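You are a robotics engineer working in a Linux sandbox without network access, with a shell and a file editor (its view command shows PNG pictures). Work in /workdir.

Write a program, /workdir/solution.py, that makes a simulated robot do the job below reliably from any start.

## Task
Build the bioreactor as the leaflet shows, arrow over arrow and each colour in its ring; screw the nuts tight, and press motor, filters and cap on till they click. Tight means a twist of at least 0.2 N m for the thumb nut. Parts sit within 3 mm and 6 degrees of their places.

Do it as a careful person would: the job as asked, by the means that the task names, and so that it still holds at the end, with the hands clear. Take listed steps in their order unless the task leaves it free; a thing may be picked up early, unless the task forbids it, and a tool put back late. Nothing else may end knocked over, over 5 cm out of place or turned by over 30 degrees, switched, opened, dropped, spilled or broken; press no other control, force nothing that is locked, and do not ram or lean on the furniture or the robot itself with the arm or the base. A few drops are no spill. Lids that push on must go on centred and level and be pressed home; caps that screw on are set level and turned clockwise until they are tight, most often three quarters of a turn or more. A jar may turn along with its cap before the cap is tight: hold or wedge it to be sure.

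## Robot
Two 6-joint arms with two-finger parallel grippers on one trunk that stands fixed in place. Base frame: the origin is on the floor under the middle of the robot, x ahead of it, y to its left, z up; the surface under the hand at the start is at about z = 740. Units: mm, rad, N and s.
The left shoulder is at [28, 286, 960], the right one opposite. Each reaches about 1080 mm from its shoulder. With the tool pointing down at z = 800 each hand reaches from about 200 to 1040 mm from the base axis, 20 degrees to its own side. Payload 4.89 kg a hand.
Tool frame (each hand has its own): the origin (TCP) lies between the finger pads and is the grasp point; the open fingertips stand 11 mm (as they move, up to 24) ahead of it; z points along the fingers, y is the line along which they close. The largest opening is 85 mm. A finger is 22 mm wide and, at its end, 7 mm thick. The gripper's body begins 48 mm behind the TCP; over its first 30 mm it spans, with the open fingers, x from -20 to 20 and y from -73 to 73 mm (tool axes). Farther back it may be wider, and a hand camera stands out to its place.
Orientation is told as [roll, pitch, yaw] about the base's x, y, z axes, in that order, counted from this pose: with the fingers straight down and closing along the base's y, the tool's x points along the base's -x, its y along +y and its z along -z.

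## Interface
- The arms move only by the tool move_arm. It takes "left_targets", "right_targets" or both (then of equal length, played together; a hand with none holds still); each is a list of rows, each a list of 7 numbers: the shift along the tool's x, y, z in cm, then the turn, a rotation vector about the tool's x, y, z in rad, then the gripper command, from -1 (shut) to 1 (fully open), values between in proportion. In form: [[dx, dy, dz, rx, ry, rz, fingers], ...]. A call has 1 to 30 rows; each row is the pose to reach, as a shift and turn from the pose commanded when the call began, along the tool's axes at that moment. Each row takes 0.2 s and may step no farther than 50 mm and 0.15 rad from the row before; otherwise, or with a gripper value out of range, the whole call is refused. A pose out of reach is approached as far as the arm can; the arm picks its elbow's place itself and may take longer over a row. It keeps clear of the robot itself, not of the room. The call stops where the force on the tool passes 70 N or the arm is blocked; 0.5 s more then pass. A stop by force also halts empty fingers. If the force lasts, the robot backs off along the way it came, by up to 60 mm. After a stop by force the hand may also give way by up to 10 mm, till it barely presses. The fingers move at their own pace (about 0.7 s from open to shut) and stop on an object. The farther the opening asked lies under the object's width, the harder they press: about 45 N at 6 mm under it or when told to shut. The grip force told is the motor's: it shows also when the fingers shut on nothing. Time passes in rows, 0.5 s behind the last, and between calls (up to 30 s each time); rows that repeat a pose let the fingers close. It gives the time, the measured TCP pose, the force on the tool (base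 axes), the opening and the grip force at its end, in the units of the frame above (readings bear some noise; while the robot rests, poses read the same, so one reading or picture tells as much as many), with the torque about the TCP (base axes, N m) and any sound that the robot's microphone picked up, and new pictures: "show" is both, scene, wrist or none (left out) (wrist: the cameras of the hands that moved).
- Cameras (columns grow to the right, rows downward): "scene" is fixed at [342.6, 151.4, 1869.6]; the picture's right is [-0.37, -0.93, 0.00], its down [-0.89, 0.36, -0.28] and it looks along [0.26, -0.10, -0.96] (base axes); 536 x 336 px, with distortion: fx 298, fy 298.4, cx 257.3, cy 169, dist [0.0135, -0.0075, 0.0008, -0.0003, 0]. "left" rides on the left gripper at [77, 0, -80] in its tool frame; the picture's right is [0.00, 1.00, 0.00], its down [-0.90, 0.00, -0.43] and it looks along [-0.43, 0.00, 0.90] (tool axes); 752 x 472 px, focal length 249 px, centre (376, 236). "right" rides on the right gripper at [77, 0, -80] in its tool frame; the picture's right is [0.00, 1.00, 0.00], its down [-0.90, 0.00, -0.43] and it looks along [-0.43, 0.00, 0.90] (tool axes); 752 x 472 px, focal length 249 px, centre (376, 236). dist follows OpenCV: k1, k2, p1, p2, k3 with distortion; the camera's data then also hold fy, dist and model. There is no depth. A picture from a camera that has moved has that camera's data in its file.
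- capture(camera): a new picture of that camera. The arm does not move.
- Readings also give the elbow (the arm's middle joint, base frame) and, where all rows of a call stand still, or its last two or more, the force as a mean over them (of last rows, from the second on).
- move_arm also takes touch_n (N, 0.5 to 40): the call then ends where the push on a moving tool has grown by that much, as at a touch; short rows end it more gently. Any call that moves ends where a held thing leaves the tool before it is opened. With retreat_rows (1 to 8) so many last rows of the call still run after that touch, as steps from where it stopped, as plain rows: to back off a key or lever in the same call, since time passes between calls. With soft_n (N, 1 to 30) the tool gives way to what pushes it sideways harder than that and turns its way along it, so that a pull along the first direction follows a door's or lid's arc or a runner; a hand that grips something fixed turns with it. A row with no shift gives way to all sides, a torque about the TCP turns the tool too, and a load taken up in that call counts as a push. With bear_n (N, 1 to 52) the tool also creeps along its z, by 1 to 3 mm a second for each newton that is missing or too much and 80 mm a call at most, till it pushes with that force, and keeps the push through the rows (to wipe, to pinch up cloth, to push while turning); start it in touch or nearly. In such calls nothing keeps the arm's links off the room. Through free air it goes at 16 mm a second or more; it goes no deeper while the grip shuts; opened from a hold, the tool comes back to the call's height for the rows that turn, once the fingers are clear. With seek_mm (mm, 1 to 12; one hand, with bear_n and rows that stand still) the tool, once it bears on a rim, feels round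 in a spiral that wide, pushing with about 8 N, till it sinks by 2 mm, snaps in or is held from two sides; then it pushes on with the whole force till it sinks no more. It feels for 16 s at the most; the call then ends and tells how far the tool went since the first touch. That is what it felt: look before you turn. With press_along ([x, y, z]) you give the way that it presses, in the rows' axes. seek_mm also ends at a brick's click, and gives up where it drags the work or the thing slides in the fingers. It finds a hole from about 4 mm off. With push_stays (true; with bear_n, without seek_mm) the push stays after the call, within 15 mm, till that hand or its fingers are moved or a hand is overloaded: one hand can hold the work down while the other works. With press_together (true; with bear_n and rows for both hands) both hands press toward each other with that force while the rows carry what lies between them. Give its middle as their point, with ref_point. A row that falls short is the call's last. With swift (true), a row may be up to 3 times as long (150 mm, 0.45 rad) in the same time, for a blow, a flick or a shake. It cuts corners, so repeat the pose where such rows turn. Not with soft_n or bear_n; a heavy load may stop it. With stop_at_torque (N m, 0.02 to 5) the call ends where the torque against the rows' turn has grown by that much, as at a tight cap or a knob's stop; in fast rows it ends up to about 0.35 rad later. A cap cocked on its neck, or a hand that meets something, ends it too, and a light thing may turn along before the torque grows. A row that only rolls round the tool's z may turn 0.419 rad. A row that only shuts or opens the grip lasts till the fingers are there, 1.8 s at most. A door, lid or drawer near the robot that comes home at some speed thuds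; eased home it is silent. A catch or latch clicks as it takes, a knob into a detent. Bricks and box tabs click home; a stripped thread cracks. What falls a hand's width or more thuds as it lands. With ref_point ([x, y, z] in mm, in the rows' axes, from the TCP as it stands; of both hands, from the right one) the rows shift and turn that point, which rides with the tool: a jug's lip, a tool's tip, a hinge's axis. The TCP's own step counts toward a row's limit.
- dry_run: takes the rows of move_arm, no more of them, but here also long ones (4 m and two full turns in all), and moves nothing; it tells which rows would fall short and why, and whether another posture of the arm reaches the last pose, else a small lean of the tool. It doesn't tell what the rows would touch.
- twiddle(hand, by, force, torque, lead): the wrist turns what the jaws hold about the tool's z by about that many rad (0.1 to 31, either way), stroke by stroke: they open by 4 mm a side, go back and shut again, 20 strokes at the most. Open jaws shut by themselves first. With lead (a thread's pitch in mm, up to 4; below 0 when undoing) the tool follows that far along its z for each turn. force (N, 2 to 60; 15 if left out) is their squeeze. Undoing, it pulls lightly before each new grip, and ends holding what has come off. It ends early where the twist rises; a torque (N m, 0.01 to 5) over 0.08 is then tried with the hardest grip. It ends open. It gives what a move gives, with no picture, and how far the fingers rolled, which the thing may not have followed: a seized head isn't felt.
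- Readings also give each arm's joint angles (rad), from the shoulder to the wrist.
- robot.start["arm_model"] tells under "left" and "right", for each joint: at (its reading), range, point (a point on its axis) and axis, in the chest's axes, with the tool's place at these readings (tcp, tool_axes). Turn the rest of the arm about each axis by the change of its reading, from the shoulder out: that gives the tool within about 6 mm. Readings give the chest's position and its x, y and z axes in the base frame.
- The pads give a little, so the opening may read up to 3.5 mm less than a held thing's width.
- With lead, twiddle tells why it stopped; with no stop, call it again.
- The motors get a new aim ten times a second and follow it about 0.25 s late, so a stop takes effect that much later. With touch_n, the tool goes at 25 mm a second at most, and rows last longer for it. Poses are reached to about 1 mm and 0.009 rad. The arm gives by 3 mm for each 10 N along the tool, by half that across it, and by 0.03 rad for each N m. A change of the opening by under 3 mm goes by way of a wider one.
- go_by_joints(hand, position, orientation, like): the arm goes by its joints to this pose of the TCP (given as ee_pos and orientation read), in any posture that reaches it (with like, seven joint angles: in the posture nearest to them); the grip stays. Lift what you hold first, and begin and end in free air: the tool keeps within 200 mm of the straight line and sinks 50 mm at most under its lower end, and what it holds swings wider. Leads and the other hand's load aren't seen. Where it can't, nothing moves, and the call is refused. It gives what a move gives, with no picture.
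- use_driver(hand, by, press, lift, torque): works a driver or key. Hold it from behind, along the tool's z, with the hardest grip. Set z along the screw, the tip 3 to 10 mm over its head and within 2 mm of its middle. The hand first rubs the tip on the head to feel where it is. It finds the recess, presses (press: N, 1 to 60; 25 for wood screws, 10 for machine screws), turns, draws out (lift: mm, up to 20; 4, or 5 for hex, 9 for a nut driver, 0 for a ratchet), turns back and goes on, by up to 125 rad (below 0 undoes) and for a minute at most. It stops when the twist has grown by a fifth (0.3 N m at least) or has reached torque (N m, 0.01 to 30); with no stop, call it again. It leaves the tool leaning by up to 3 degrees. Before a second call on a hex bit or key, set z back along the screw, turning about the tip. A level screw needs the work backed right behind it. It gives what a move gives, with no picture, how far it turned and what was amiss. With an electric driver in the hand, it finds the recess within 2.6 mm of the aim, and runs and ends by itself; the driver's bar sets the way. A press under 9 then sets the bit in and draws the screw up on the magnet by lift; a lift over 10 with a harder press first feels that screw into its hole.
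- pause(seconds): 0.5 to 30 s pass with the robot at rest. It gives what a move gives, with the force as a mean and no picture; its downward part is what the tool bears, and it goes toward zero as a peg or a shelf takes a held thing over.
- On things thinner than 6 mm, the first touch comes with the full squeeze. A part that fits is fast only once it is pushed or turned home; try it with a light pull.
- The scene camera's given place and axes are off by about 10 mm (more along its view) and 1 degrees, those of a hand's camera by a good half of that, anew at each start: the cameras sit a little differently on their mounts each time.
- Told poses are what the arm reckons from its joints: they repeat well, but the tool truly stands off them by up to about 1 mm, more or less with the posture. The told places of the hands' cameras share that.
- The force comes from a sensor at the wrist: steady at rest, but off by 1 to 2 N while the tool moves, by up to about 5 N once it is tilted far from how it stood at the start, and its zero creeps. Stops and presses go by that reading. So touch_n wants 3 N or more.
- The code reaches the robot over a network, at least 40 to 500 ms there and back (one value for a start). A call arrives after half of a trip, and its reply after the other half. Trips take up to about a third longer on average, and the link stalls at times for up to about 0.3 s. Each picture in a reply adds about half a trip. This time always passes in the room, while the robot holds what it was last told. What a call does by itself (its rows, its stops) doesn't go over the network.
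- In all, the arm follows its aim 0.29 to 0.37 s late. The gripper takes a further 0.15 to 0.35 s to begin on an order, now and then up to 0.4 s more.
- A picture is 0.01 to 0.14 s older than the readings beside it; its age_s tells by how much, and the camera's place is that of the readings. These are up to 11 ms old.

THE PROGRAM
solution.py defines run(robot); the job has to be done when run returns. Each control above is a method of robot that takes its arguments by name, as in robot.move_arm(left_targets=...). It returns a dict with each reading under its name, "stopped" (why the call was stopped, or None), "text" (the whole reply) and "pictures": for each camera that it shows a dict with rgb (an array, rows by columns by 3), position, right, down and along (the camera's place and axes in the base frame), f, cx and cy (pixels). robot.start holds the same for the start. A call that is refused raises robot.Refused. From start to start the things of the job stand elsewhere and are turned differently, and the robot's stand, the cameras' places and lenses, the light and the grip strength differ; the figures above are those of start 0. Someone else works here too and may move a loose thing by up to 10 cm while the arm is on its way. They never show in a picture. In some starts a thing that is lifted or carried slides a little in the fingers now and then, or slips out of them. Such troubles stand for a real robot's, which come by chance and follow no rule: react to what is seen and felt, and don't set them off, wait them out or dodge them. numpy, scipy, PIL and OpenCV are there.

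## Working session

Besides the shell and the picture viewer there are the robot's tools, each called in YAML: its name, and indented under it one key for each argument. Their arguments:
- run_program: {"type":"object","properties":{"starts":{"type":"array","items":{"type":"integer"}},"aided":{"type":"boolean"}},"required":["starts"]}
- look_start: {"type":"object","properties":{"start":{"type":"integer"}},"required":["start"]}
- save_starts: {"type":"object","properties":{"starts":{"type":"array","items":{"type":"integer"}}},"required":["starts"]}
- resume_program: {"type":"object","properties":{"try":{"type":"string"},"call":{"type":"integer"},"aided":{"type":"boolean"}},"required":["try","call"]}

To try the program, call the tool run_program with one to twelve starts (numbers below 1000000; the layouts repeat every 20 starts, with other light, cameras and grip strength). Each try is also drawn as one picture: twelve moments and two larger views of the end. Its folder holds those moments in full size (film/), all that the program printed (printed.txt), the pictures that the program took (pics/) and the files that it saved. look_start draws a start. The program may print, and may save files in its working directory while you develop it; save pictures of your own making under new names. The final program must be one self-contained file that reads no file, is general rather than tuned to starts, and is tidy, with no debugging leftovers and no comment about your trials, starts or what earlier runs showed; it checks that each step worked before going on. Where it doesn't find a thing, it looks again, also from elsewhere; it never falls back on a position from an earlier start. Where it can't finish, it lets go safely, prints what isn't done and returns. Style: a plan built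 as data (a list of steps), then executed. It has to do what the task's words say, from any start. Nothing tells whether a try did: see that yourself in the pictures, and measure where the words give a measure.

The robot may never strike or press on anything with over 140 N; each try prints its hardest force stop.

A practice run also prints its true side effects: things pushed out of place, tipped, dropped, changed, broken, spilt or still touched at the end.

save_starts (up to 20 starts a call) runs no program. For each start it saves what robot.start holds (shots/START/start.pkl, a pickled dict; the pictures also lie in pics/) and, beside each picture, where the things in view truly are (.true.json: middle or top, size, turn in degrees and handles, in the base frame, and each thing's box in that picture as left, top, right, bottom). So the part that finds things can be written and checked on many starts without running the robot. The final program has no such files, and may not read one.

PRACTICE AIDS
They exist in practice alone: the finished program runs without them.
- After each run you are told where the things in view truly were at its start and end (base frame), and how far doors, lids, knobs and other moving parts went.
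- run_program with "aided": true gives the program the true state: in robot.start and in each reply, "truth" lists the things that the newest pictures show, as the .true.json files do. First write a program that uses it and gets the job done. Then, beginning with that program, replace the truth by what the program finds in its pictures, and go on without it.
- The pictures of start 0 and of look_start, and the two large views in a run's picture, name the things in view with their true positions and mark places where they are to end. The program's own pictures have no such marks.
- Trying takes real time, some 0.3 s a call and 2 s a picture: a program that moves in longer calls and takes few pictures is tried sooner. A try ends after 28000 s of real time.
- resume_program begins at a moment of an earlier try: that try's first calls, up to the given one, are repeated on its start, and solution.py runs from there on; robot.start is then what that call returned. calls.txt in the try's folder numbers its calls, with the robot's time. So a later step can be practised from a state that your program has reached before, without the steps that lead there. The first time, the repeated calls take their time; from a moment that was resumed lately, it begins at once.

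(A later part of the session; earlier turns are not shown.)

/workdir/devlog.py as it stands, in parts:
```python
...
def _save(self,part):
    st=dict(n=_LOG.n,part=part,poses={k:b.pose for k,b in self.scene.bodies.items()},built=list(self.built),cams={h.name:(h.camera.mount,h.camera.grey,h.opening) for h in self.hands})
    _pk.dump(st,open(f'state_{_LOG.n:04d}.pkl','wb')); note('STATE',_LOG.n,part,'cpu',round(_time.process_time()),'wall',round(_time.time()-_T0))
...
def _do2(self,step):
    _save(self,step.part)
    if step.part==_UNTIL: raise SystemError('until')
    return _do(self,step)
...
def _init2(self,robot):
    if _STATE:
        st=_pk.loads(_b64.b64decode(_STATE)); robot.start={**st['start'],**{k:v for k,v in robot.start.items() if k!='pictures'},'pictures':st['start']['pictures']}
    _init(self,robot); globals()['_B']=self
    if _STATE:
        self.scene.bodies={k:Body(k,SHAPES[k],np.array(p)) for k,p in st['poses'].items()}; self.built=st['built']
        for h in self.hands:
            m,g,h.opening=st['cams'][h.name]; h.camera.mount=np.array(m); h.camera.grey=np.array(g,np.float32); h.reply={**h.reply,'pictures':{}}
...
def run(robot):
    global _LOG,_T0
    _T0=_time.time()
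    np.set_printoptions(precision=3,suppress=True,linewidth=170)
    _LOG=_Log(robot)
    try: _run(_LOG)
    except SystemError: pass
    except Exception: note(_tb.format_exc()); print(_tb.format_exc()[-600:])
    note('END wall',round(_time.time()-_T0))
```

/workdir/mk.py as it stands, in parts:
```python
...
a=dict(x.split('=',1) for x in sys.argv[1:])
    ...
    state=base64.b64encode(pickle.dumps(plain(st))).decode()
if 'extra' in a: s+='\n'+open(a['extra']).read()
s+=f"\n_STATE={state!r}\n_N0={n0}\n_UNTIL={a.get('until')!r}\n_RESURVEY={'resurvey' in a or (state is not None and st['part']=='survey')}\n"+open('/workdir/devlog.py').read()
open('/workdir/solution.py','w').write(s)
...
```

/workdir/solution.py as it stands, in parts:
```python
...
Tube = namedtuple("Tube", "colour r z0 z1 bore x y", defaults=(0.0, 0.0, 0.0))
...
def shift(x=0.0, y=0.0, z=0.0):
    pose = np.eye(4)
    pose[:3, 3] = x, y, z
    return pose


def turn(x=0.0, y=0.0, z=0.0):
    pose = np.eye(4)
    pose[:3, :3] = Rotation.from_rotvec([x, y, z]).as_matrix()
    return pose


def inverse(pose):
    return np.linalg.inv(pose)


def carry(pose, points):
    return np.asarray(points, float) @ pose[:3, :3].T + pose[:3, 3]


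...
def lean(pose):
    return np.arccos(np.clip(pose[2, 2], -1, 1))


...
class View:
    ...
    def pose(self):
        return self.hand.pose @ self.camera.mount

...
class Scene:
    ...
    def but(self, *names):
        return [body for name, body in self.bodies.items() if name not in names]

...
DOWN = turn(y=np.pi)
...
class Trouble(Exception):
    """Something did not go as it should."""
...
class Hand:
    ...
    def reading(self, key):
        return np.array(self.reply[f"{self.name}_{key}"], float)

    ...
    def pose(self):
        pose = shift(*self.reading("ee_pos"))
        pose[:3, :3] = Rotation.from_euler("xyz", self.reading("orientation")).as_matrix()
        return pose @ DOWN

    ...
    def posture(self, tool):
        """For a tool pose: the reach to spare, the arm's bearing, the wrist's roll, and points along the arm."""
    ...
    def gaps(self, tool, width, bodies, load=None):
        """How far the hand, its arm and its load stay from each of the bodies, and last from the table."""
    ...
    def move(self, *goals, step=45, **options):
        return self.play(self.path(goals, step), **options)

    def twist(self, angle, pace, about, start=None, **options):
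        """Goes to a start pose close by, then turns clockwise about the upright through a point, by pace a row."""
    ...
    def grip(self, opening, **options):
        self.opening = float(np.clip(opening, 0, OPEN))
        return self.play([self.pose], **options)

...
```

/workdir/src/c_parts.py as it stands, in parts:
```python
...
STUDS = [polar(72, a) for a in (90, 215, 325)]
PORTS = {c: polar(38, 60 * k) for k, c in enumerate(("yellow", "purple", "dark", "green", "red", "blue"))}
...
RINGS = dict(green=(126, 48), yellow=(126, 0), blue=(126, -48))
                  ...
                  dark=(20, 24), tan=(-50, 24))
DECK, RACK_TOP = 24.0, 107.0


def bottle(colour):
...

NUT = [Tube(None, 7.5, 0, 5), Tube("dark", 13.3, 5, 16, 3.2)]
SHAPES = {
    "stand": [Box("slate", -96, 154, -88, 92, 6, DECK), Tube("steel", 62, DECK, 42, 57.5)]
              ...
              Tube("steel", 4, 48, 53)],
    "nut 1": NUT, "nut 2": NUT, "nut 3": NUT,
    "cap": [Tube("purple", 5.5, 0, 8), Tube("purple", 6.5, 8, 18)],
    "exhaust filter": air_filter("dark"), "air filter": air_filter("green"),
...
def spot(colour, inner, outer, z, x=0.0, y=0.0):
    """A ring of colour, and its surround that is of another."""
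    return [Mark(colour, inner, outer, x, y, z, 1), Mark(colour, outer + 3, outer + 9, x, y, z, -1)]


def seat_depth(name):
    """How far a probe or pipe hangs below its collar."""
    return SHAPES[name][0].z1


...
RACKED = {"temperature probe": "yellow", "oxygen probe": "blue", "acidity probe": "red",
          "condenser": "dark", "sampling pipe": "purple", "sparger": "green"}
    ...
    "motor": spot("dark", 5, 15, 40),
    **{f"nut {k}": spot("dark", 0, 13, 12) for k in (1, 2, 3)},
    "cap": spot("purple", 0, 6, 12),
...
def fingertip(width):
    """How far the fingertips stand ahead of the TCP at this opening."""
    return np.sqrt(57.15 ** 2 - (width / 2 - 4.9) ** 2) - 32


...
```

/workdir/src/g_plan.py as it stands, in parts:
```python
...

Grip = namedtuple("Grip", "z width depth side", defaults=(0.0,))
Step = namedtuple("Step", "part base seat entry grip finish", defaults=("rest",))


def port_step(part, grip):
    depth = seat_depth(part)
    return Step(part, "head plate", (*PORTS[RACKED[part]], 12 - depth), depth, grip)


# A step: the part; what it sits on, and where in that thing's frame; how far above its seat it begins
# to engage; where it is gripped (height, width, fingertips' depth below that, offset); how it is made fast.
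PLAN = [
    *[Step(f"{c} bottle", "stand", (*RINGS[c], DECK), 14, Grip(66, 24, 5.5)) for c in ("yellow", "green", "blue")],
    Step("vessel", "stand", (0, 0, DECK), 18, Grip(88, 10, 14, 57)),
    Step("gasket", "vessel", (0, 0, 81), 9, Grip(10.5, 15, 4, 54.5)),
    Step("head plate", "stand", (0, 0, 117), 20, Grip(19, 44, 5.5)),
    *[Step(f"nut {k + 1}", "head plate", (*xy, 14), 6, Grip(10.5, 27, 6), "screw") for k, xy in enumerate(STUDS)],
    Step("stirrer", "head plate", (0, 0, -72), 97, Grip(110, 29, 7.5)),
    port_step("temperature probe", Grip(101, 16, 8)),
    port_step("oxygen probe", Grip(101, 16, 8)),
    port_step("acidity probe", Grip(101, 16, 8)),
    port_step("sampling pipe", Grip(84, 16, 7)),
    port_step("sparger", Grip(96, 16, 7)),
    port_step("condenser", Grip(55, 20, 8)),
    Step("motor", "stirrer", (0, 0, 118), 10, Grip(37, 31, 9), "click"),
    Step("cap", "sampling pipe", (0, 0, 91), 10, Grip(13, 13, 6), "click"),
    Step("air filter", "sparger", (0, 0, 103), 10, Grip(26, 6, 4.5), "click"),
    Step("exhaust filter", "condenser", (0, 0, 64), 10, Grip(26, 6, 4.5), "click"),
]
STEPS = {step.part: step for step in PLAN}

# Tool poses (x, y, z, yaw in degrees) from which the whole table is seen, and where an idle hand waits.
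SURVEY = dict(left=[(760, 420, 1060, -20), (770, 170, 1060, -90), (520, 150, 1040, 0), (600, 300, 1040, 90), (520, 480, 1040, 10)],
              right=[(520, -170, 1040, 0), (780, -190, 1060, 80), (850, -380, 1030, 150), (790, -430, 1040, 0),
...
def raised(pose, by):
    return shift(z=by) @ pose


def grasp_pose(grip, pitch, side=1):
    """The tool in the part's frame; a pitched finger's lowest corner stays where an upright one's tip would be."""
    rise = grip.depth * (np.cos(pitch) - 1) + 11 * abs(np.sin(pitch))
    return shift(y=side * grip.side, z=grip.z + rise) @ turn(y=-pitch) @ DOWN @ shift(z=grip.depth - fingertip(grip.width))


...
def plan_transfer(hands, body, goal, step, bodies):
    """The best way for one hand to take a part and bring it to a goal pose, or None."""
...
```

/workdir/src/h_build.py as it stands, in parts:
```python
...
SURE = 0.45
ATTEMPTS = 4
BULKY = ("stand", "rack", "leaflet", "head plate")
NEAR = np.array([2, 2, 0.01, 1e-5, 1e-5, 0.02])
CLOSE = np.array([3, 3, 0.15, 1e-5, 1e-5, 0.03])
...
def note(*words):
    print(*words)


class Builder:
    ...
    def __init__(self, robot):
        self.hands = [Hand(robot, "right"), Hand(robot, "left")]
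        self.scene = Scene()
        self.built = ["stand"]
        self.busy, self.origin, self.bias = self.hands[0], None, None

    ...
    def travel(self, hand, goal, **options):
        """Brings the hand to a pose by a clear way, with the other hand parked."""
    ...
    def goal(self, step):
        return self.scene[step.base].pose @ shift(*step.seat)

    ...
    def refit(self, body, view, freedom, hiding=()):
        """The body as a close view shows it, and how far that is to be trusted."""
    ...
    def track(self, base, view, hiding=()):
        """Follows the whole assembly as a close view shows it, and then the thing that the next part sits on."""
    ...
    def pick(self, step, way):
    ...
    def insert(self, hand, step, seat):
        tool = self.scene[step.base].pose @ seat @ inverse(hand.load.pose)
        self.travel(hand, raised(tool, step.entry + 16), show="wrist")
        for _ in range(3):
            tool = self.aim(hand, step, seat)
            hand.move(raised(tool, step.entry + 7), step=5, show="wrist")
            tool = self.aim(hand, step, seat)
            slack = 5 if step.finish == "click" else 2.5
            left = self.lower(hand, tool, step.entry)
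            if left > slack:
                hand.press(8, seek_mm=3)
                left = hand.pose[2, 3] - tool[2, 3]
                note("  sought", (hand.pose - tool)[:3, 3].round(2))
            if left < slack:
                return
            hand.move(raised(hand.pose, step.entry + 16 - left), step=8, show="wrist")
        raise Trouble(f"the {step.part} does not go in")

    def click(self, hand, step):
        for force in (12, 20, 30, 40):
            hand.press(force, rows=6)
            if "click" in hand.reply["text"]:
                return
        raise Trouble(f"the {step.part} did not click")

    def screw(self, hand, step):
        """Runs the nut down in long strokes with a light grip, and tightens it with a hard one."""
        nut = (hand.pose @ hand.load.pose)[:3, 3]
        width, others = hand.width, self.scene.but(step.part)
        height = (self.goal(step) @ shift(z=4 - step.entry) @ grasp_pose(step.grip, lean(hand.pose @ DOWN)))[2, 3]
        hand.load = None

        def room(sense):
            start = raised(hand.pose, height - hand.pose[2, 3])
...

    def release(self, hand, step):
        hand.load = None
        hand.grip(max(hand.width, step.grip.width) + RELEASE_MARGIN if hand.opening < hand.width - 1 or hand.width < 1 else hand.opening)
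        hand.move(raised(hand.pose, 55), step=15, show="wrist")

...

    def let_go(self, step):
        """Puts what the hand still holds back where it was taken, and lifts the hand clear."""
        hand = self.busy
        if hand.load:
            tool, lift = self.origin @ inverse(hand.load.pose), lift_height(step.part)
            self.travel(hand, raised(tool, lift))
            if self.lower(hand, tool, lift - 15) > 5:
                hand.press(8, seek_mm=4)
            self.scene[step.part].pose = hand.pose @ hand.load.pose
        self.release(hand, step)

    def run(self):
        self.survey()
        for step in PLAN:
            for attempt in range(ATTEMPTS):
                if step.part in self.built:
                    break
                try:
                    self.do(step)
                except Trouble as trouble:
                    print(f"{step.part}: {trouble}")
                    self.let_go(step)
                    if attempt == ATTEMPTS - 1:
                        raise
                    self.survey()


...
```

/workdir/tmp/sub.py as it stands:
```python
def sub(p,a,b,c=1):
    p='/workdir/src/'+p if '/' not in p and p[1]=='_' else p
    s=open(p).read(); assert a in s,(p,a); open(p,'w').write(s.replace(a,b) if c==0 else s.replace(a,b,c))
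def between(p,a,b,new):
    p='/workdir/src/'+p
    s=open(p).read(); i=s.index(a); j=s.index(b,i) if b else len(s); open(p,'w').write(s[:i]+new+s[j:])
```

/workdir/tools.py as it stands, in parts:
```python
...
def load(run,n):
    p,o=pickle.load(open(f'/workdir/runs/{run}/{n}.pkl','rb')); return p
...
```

View /workdir/tmp/m.png

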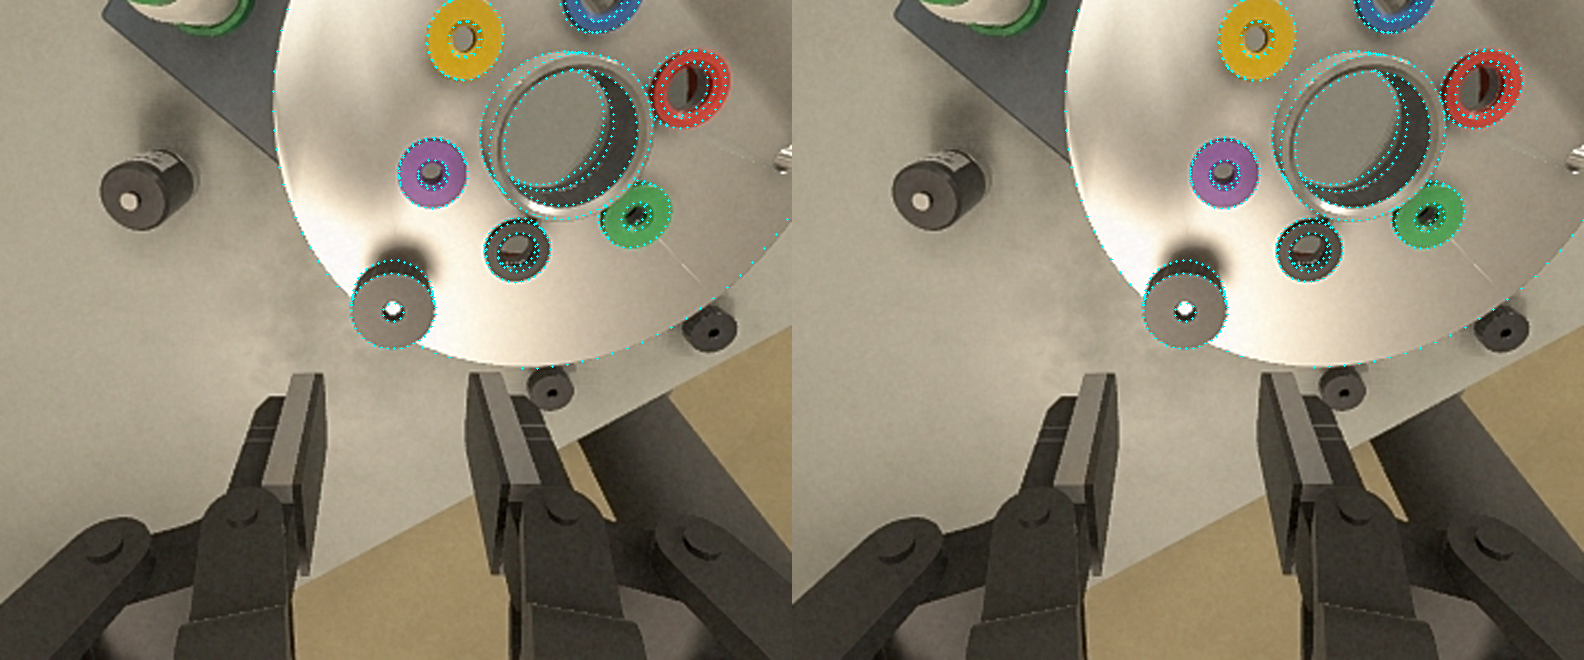

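```bash
cd /workdir && python3 - <<'EOF'
exec(open('tmp/sub.py').read())
between('g_plan.py','Grip = namedtuple','# Tool poses (x, y, z','''Grip = namedtuple("Grip", "z width depth side", defaults=(0.0,))
Step = namedtuple("Step", "action part base seat entry grip", defaults=(None,) * 4)


def port_step(part, grip):
    depth = seat_depth(part)
    return Step("set", part, "head plate", (*PORTS[RACKED[part]], 12 - depth), depth, grip)


# A step: what is done; the part; what it sits on, and where in that thing's frame; how far above its seat it
# begins to engage; where it is gripped (height, width, fingertips' depth below that, offset from the axis).
PLAN = [
    *[Step("set", f"{c} bottle", "stand", (*RINGS[c], DECK), 14, Grip(66, 24, 5.5)) for c in ("yellow", "green", "blue")],
    Step("set", "vessel", "stand", (0, 0, DECK), 18, Grip(88, 10, 14, 57)),
    Step("set", "gasket", "vessel", (0, 0, 81), 9, Grip(10.5, 15, 4, 54.5)),
    Step("set", "head plate", "stand", (0, 0, 117), 20, Grip(19, 44, 5.5)),
    *[Step("screw", nut, "head plate", (*xy, 14), 6, Grip(10.5, 27, 6)) for nut, xy in zip(NUTS, STUDS)],
    Step("tighten", "nuts"),
    Step("set", "stirrer", "head plate", (0, 0, -72), 97, Grip(110, 29, 7.5)),
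    port_step("temperature probe", Grip(101, 16, 8)),
    port_step("oxygen probe", Grip(101, 16, 8)),
    port_step("acidity probe", Grip(101, 16, 8)),
    port_step("sampling pipe", Grip(84, 16, 7)),
    port_step("sparger", Grip(96, 16, 7)),
    port_step("condenser", Grip(55, 20, 8)),
    Step("click", "motor", "stirrer", (0, 0, 118), 10, Grip(37, 31, 9)),
    Step("click", "cap", "sampling pipe", (0, 0, 91), 10, Grip(13, 13, 6)),
    Step("click", "air filter", "sparger", (0, 0, 103), 10, Grip(26, 6, 4.5)),
    Step("click", "exhaust filter", "condenser", (0, 0, 64), 10, Grip(26, 6, 4.5)),
]
STEPS = {step.part: step for step in PLAN if step.grip}

''')
sub('c_parts.py','DECK, RACK_TOP = 24.0, 107.0\n','DECK, RACK_TOP = 24.0, 107.0\nNUTS = ("nut 1", "nut 2", "nut 3")\n')
sub('c_parts.py','''    "nut 1": NUT, "nut 2": NUT, "nut 3": NUT,
''','''    **{nut: [Tube(None, 7.5, 0, 5), Tube("dark", 13.3, 5, 16, 3.2)] for nut in NUTS},
''')
sub('c_parts.py','NUT = [Tube(None, 7.5, 0, 5), Tube("dark", 13.3, 5, 16, 3.2)]\n','')
sub('c_parts.py','**{f"nut {k}": spot("dark", 0, 13, 12) for k in (1, 2, 3)},','**{nut: spot("dark", 0, 13, 12) for nut in NUTS},')
sub('h_build.py','step.finish == "click" else','step.action == "click" else')
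between('h_build.py','    def screw(','    def release(','''    def wind(self, hand, step, angle, squeeze, pace, torque, **options):
        """Turns a nut clockwise by an angle, stroke by stroke. Gives how far it went, and whether the torque ended it."""
        nut, others = self.goal(step) @ shift(z=-step.entry), self.scene.but(step.part)
        height = (nut @ shift(z=4) @ grasp_pose(step.grip, lean(hand.pose @ DOWN)))[2, 3]
        axis, wide = carry(hand.pose, [0, 0, fingertip(step.grip.width) - step.grip.depth]), step.grip.width + 8

        def room(sense):
            start = raised(hand.pose, height - hand.pose[2, 3])
            for swing in np.arange(0.1, 6.05, 0.1):
                tool = shift(*axis) @ turn(z=-sense * swing) @ shift(*-axis) @ start
                if hand.posture(tool).spare < 8 or hand.gaps(tool, wide, others).min() < 1.5:
                    break
            return swing - 0.1

        turned = 0.0
        while turned < angle - 0.1:
            wanted = min(angle - turned, 29 * pace)
            if room(1) < min(wanted, 2.5):
                start = np.r_[hand.pose[:2, 3], height]
                hand.grip(wide)
                hand.twist(-min(room(-1), angle - turned - room(1) + 0.2), 0.4, axis, start)
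            if room(1) < 0.2:
                raise Trouble(f"there is no room to turn the {step.part}")
            if hand.opening != step.grip.width - squeeze:
                hand.grip(step.grip.width - squeeze)
            if abs(hand.width - step.grip.width) > 2 or hand.reading("grip_force") < 3:
                raise Trouble(f"the fingers missed the {step.part}")
            roll = hand.posture(hand.pose).roll
            stop = hand.twist(min(room(1), wanted), pace, axis, stop_at_torque=torque, **options)
            turned += max(roll - hand.posture(hand.pose).roll, 0.1)
            if stop:
                return turned, True
        return turned, False

    def screw(self, hand, step):
        """Starts a nut on its thread and runs it down to just over the plate."""
        hand.load = None
        turned = self.wind(hand, step, 8, 2.8, 0.4, 0.12, bear_n=3)[0]
        turned += self.wind(hand, step, 32 - turned, 2.8, 0.4, 0.12)[0]
        note("  run down", turned)
        self.stances[step.part] = hand, inverse(self.scene["head plate"].pose) @ hand.pose

    def tighten(self):
        """Draws the nuts up in turn, until none of them gives any more."""
        firm = 0
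        for visit, name in enumerate(4 * (NUTS[-1:] + NUTS[:-1])):
            step, (hand, stance) = STEPS[name], self.stances[name]
            self.busy, hand.opening = hand, step.grip.width + 8
            if visit:
                self.travel(hand, raised(self.scene["head plate"].pose @ stance, 25), show="wrist")
                self.track("head plate", hand.view())
            if hand.move(self.scene["head plate"].pose @ stance, step=8, touch_n=5):
                raise Trouble(f"the fingers met something at the {name}")
            loose = self.wind(hand, step, 45, 2.8, 0.2, 0.12, bear_n=3)[0] if visit < 3 else 0
            turned, tight = self.wind(hand, step, 8, 8, 0.04, TIGHT)
            note("  tightened", name, loose, turned, tight)
            self.stances[name] = hand, inverse(self.scene["head plate"].pose) @ hand.pose
            self.release(hand, step)
            firm = (firm + 1 if loose + turned < 0.4 else 1) if tight else 0
            if firm == len(NUTS):
                return
        raise Trouble("the nuts do not get tight")

''')
between('h_build.py','    def do(','    def let_go(','''    def mount(self, step):
        scene = self.scene
        way = plan_transfer(self.hands, scene[step.part], self.goal(step), step, scene.but(step.part))
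        if way is None:
            raise Trouble(f"no hand can bring the {step.part} to its place")
        note("step", step.part, way.hand.name, round(way.cost, 1), "pitch", round(np.degrees(lean(way.grasp @ DOWN))))
        seat = inverse(scene[step.base].pose) @ way.place @ inverse(way.grasp)
        self.busy = way.hand
        self.pick(step, way)
        self.insert(way.hand, step, seat)
        if step.action == "click":
            self.click(way.hand, step)
        if step.action == "screw":
            self.screw(way.hand, step)
            seat = seat @ shift(z=-step.entry)
        self.release(way.hand, step)
        scene[step.part].pose = scene[step.base].pose @ seat
        view = way.hand.view()
        self.track(step.base, view)
        scene[step.part].pose = scene[step.base].pose @ seat
        body, trust = self.refit(scene[step.part], view, NEAR)
        scene.bodies[step.part] = body
        self.built.append(step.part)

    def do(self, step):
        self.tighten() if step.action == "tighten" else self.mount(step)
        self.done.append(step.part)

''')
sub('h_build.py','if step.part in self.built:\n                    break','if step.part in self.done:\n                    break')
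sub('h_build.py','        self.built = ["stand"]\n','        self.built, self.done, self.stances = ["stand"], [], {}\n')
sub('h_build.py','ATTEMPTS = 4\n','ATTEMPTS = 4\nTIGHT = 0.35\n')
sub('h_build.py','self.let_go(step)\n','self.let_go(STEPS.get(step.part, STEPS[NUTS[0]]))\n')
s=open('devlog.py').read()
s=s.replace("built=list(self.built),","built=list(self.built),done=list(self.done),stances={k:(h.name,p) for k,(h,p) in self.stances.items()},")
s=s.replace("self.built=st['built']\n","self.built=st['built']; self.done=st['done']; self.stances={k:([h for h in self.hands if h.name==n][0],np.array(p)) for k,(n,p) in st['stances'].items()}\n")
s=s.replace("    _save(self,step.part)\n","    if any(w in step.part for w in _SKIP.get(_KEY,())): self.done.append(step.part); return\n    _save(self,step.part)\n")
s=s.replace("if step.part==_UNTIL:","if step.part==_UNTIL or step.part==_UNTILS.get(_KEY):")
s=s.replace("    global _LOG,_T0\n","    global _LOG,_T0,_KEY\n    _KEY=round(robot.start['left_ee_pos'][0])\n")
open('devlog.py','w').write(s)
s=open('mk.py').read()
s=s.replace("if 'extra' in a:","key=lambda n: round(pickle.load(open(f'/workdir/shots/{n}/start.pkl','rb'))['left_ee_pos'][0])\ns+=f\"\\n_SKIP={ {key(k[4:]):v.split(',') for k,v in a.items() if k.startswith('skip')} }\\n_UNTILS={ {key(k[5:]):v for k,v in a.items() if k.startswith('until') and k!='until'} }\\n\"\nif 'extra' in a:")
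open('mk.py','w').write(s)
EOF
python3 mk.py skip1=bottle until1=stirrer skip2=bottle,vessel,gasket,nut skip5=bottle,vessel,gasket,nut,probe && grep -n "^_SKIP\|^_UNTILS" solution.py
```

```text
1410:_SKIP={518: ['bottle'], 553: ['bottle', 'vessel', 'gasket', 'nut', 'probe']}
1411:_UNTILS={518: 'stirrer'}
```

run_program:
  starts: [1,2,5]

```text
start 1: the program ran to its end; ended at 2811 s after 696 calls; force stops 0; side effects: none; picture: runs/013_start1/film.png
truly, at the start (base frame, mm): bioreactor stand middle [780.0, 17.0, 809.0], turned -88.0 degrees; base bottle middle [622.0, -78.0, 776.0], turned -101.0 degrees; antifoam bottle middle [717.0, -468.0, 776.0], turned 34.0 degrees; glucose bottle middle [613.0, -237.0, 776.0], turned 123.0 degrees; culture vessel middle [561.0, 437.0, 785.0], turned 102.0 degrees; vessel gasket middle [659.0, 232.0, 746.0], turned -87.0 degrees; head plate middle [752.0, 445.0, 753.0], turned 4.0 degrees; acidity probe middle [844.0, -177.0, 827.0], turned -76.0 degrees; oxygen probe middle [856.0, -226.0, 827.0], turned -76.0 degrees; temperature probe middle [868.0, -274.0, 827.0], turned -76.0 degrees; gas sparger middle [881.0, -323.0, 820.0], turned -76.0 degrees; sampling pipe middle [927.0, -311.0, 826.0], turned -76.0 degrees; exhaust condenser middle [914.0, -258.0, 869.0], turned -76.0 degrees; stirrer shaft middle [599.0, -313.0, 804.0], turned 37.0 degrees; thumb nut middle [849.0, 211.0, 748.0], turned -28.0 degrees; thumb nut middle [628.0, 12.0, 748.0], turned -111.0 degrees
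truly, at the end (base frame, mm): bioreactor stand middle [780.0, 17.0, 809.0], turned -88.0 degrees; base bottle middle [622.0, -78.0, 776.0], turned -101.0 degrees; glucose bottle middle [613.0, -237.0, 776.0], turned 123.0 degrees; culture vessel middle [777.0, 48.0, 809.0], turned 74.0 degrees; vessel gasket middle [777.0, 48.0, 852.0], turned -94.0 degrees; head plate middle [777.0, 46.0, 870.0], turned -88.0 degrees; acidity probe middle [844.0, -177.0, 827.0], turned -76.0 degrees; exhaust condenser middle [914.0, -258.0, 869.0], turned -76.0 degrees; stirrer shaft middle [599.0, -313.0, 804.0], turned 37.0 degrees; thumb nut middle [848.0, 50.0, 873.0], turned -46.0 degrees; thumb nut middle [737.0, -13.0, 872.0], turned 104.0 degrees; thumb nut middle [733.0, 105.0, 873.0], turned -103.0 degrees; stirrer motor middle [608.0, -430.0, 766.0], turned 126.0 degrees; inlet filter middle [564.0, -50.0, 756.0], turned -45.0 degrees; exhaust filter middle [935.0, -17.0, 756.0], turned 19.0 degrees; sampling cap middle [608.0, -123.0, 751.0], turned 176.0 degrees
nut 3: the nut 3 is not where it was
nuts: the nuts do not get tight
nuts: the nuts do not get tight
nuts: the fingers met something at the nut 3
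nuts: the fingers met something at the nut 3
Not done: the fingers met something at the nut 3

start 2: the program ran to its end; ended at 668 s after 181 calls; force stops 0; side effects: none; picture: runs/013_start2/film.png
truly, at the start (base frame, mm): bioreactor stand middle [733.0, -39.0, 809.0], turned -84.0 degrees; base bottle middle [496.0, 50.0, 776.0], turned -120.0 degrees; antifoam bottle middle [627.0, -462.0, 776.0], turned 79.0 degrees; glucose bottle middle [502.0, -192.0, 776.0], turned -172.0 degrees; culture vessel middle [545.0, 365.0, 785.0], turned -90.0 degrees; vessel gasket middle [553.0, 221.0, 746.0], turned -88.0 degrees; head plate middle [739.0, 266.0, 753.0], turned -96.0 degrees; acidity probe middle [741.0, -255.0, 827.0], turned -90.0 degrees; oxygen probe middle [741.0, -305.0, 827.0], turned -90.0 degrees; temperature probe middle [741.0, -355.0, 827.0], turned -90.0 degrees; gas sparger middle [741.0, -405.0, 820.0], turned -90.0 degrees; sampling pipe middle [789.0, -405.0, 826.0], turned -90.0 degrees; exhaust condenser middle [789.0, -350.0, 869.0], turned -90.0 degrees; stirrer shaft middle [861.0, -253.0, 804.0], turned -140.0 degrees; thumb nut middle [555.0, -57.0, 748.0], turned 64.0 degrees; thumb nut middle [579.0, 63.0, 748.0], turned -46.0 degrees
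truly, at the end (base frame, mm): bioreactor stand middle [733.0, -39.0, 809.0], turned -84.0 degrees; base bottle middle [496.0, 50.0, 776.0], turned -120.0 degrees; antifoam bottle middle [627.0, -462.0, 776.0], turned 79.0 degrees; glucose bottle middle [502.0, -192.0, 776.0], turned -172.0 degrees; culture vessel middle [545.0, 365.0, 785.0], turned -90.0 degrees; vessel gasket middle [553.0, 221.0, 746.0], turned -88.0 degrees; head plate middle [728.0, -10.0, 869.0], turned -84.0 degrees; acidity probe middle [741.0, -255.0, 827.0], turned -90.0 degrees; oxygen probe middle [741.0, -305.0, 827.0], turned -90.0 degrees; temperature probe middle [741.0, -355.0, 827.0], turned -90.0 degrees; gas sparger middle [724.0, 28.0, 840.0], turned -62.0 degrees; sampling pipe middle [763.0, -25.0, 846.0], turned -65.0 degrees; exhaust condenser middle [759.0, 12.0, 889.0], turned -60.0 degrees; stirrer shaft middle [732.0, -18.0, 865.0], turned -179.0 degrees; thumb nut middle [555.0, -57.0, 748.0], turned 64.0 degrees; thumb nut middle [579.0, 63.0, 748.0], turned -46.0 degrees
head plate: the head plate is not where it was
head plate: the head plate slipped out of the fingers
sampling pipe: the sampling pipe slipped out of the fingers
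motor: the motor did not click
motor: no hand can bring the motor to its place
motor: no hand can bring the motor to its place
motor: no hand can bring the motor to its place
Not done: no hand can bring the motor to its place

start 5: the program ran to its end; ended at 690 s after 183 calls; force stops 0; side effects: none; picture: runs/013_start5/film.png
truly, at the start (base frame, mm): bioreactor stand middle [715.0, -60.0, 809.0], turned -91.0 degrees; base bottle middle [533.0, -161.0, 776.0], turned -117.0 degrees; antifoam bottle middle [647.0, -429.0, 776.0], turned -85.0 degrees; glucose bottle middle [525.0, -385.0, 776.0], turned -65.0 degrees; culture vessel middle [558.0, 432.0, 785.0], turned -90.0 degrees; vessel gasket middle [562.0, 229.0, 746.0], turned -77.0 degrees; head plate middle [743.0, 204.0, 753.0], turned -90.0 degrees; acidity probe middle [733.0, -262.0, 827.0], turned -89.0 degrees; oxygen probe middle [734.0, -312.0, 827.0], turned -89.0 degrees; temperature probe middle [734.0, -362.0, 827.0], turned -89.0 degrees; gas sparger middle [735.0, -412.0, 820.0], turned -89.0 degrees; sampling pipe middle [783.0, -412.0, 826.0], turned -89.0 degrees; exhaust condenser middle [782.0, -357.0, 869.0], turned -89.0 degrees; stirrer shaft middle [860.0, -143.0, 804.0], turned 69.0 degrees; thumb nut middle [526.0, 108.0, 748.0], turned 112.0 degrees; thumb nut middle [568.0, -273.0, 748.0], turned 101.0 degrees
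truly, at the end (base frame, mm): bioreactor stand middle [715.0, -60.0, 809.0], turned -91.0 degrees; base bottle middle [533.0, -161.0, 776.0], turned -117.0 degrees; antifoam bottle middle [647.0, -429.0, 776.0], turned -85.0 degrees; culture vessel middle [558.0, 432.0, 785.0], turned -90.0 degrees; vessel gasket middle [562.0, 229.0, 746.0], turned -77.0 degrees; head plate middle [715.0, -30.0, 869.0], turned -91.0 degrees; acidity probe middle [733.0, -262.0, 827.0], turned -89.0 degrees; oxygen probe middle [734.0, -312.0, 827.0], turned -89.0 degrees; temperature probe middle [734.0, -362.0, 827.0], turned -89.0 degrees; gas sparger middle [716.0, 8.0, 840.0], turned -62.0 degrees; exhaust condenser middle [748.0, -12.0, 889.0], turned -49.0 degrees; stirrer shaft middle [705.0, -30.0, 865.0], turned 79.0 degrees; thumb nut middle [526.0, 108.0, 748.0], turned 112.0 degrees; thumb nut middle [568.0, -273.0, 748.0], turned 101.0 degrees; thumb nut middle [575.0, -85.0, 748.0], turned -151.0 degrees; stirrer motor middle [586.0, -16.0, 766.0], turned -25.0 degrees
motor: the motor did not click
motor: the motor does not go in
motor: the motor does not go in
motor: the motor does not go in
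Not done: the motor does not go in
```

```bash
cd /workdir; for r in 1 2 5; do tail -1 runs/013_start$r/calls.log; done; ./lg 013_start1 "STATE" | grep -n ">> \(STATE\|PRINT\|tightened\|run down\|lowered\|sought\)" | head -70
```

```text
   >> END wall 6222
   >> END wall 714
   >> END wall 989
1: >> STATE 13 vessel cpu 13 wall 66
16: >> lowered [ 0.23 -1.14 11.37]
18: >> sought [ 0.23 -0.94 -3.53]
23: >> STATE 23 gasket cpu 15 wall 111
40: >> lowered [0.72 0.18 1.4 ]
46: >> STATE 32 head plate cpu 18 wall 146
61: >> lowered [ 0.74 -0.62 20. ]
63: >> sought [ 2.34 -0.12 14. ]
71: >> lowered [ 0.59 -0.26 20.35]
73: >> sought [ 3.59 -3.16 15.55]
81: >> lowered [-0.26 0.51 19.75]
83: >> sought [0.74 0.91 0.25]
88: >> STATE 50 nut 1 cpu 27 wall 253
103: >> lowered [ 0.15 0.74 -0. ]
130: >> run down 31.999737277125917
135: >> STATE 85 nut 2 cpu 30 wall 400
151: >> lowered [-0.29 -0.48 5.61]
153: >> sought [-0.69 1.22 0.11]
180: >> run down 31.998211112550422
185: >> STATE 122 nut 3 cpu 34 wall 677
189: >> PRINT nut 3: the nut 3 is not where it was
192: >> STATE 127 survey cpu 35 wall 691
195: >> STATE 140 nut 3 cpu 38 wall 735
211: >> lowered [-0.53 0.34 5.11]
213: >> sought [-1.43 0.54 0.01]
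240: >> run down 32.004956220044726
245: >> STATE 178 nuts cpu 42 wall 1075
268: >> tightened nut 3 10.691800702364947 7.995029010089348 False
298: >> tightened nut 1 12.561288177708004 7.993008117096447 False
325: >> tightened nut 2 11.121258216105195 8.001704035515965 False
344: >> tightened nut 3 0 7.999022281402721 False
365: >> tightened nut 1 0 7.994514471119025 False
384: >> tightened nut 2 0 7.995727802384119 False
403: >> tightened nut 3 0 7.998521753127782 False
423: >> tightened nut 1 0 7.999125219641067 False
442: >> tightened nut 2 0 7.9979602525840745 False
463: >> tightened nut 3 0 7.9957290679991475 False
483: >> tightened nut 1 0 8.000897502729474 False
502: >> tightened nut 2 0 8.002345391673778 False
505: >> PRINT nuts: the nuts do not get tight
508: >> STATE 423 survey cpu 68 wall 3662
509: >> STATE 438 nuts cpu 71 wall 3720
528: >> tightened nut 3 0.5564670908189377 8.002214254502425 False
550: >> tightened nut 1 0.6339885869340134 8.004654412127888 False
571: >> tightened nut 2 1.246622722298002 8.003075694710507 False
590: >> tightened nut 3 0 8.00019037620423 False
610: >> tightened nut 1 0 8.005639738310512 False
629: >> tightened nut 2 0 8.000710477083421 False
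648: >> tightened nut 3 0 7.997760442199416 False
668: >> tightened nut 1 0 7.999354334443376 False
687: >> tightened nut 2 0 8.000483958659586 False
699: >> tightened nut 3 0 0.22510125152101912 True
721: >> tightened nut 1 0 7.996424203604906 False
740: >> tightened nut 2 0 8.00402364582833 False
743: >> PRINT nuts: the nuts do not get tight
746: >> STATE 657 survey cpu 94 wall 6083
755: >> STATE 672 nuts cpu 97 wall 6131
759: >> PRINT nuts: the fingers met something at the nut 3
762: >> STATE 677 survey cpu 97 wall 6154
763: >> STATE 691 nuts cpu 101 wall 6196
767: >> PRINT nuts: the fingers met something at the nut 3
770: >> PRINT Not done: the fingers met something at the nut 3
```

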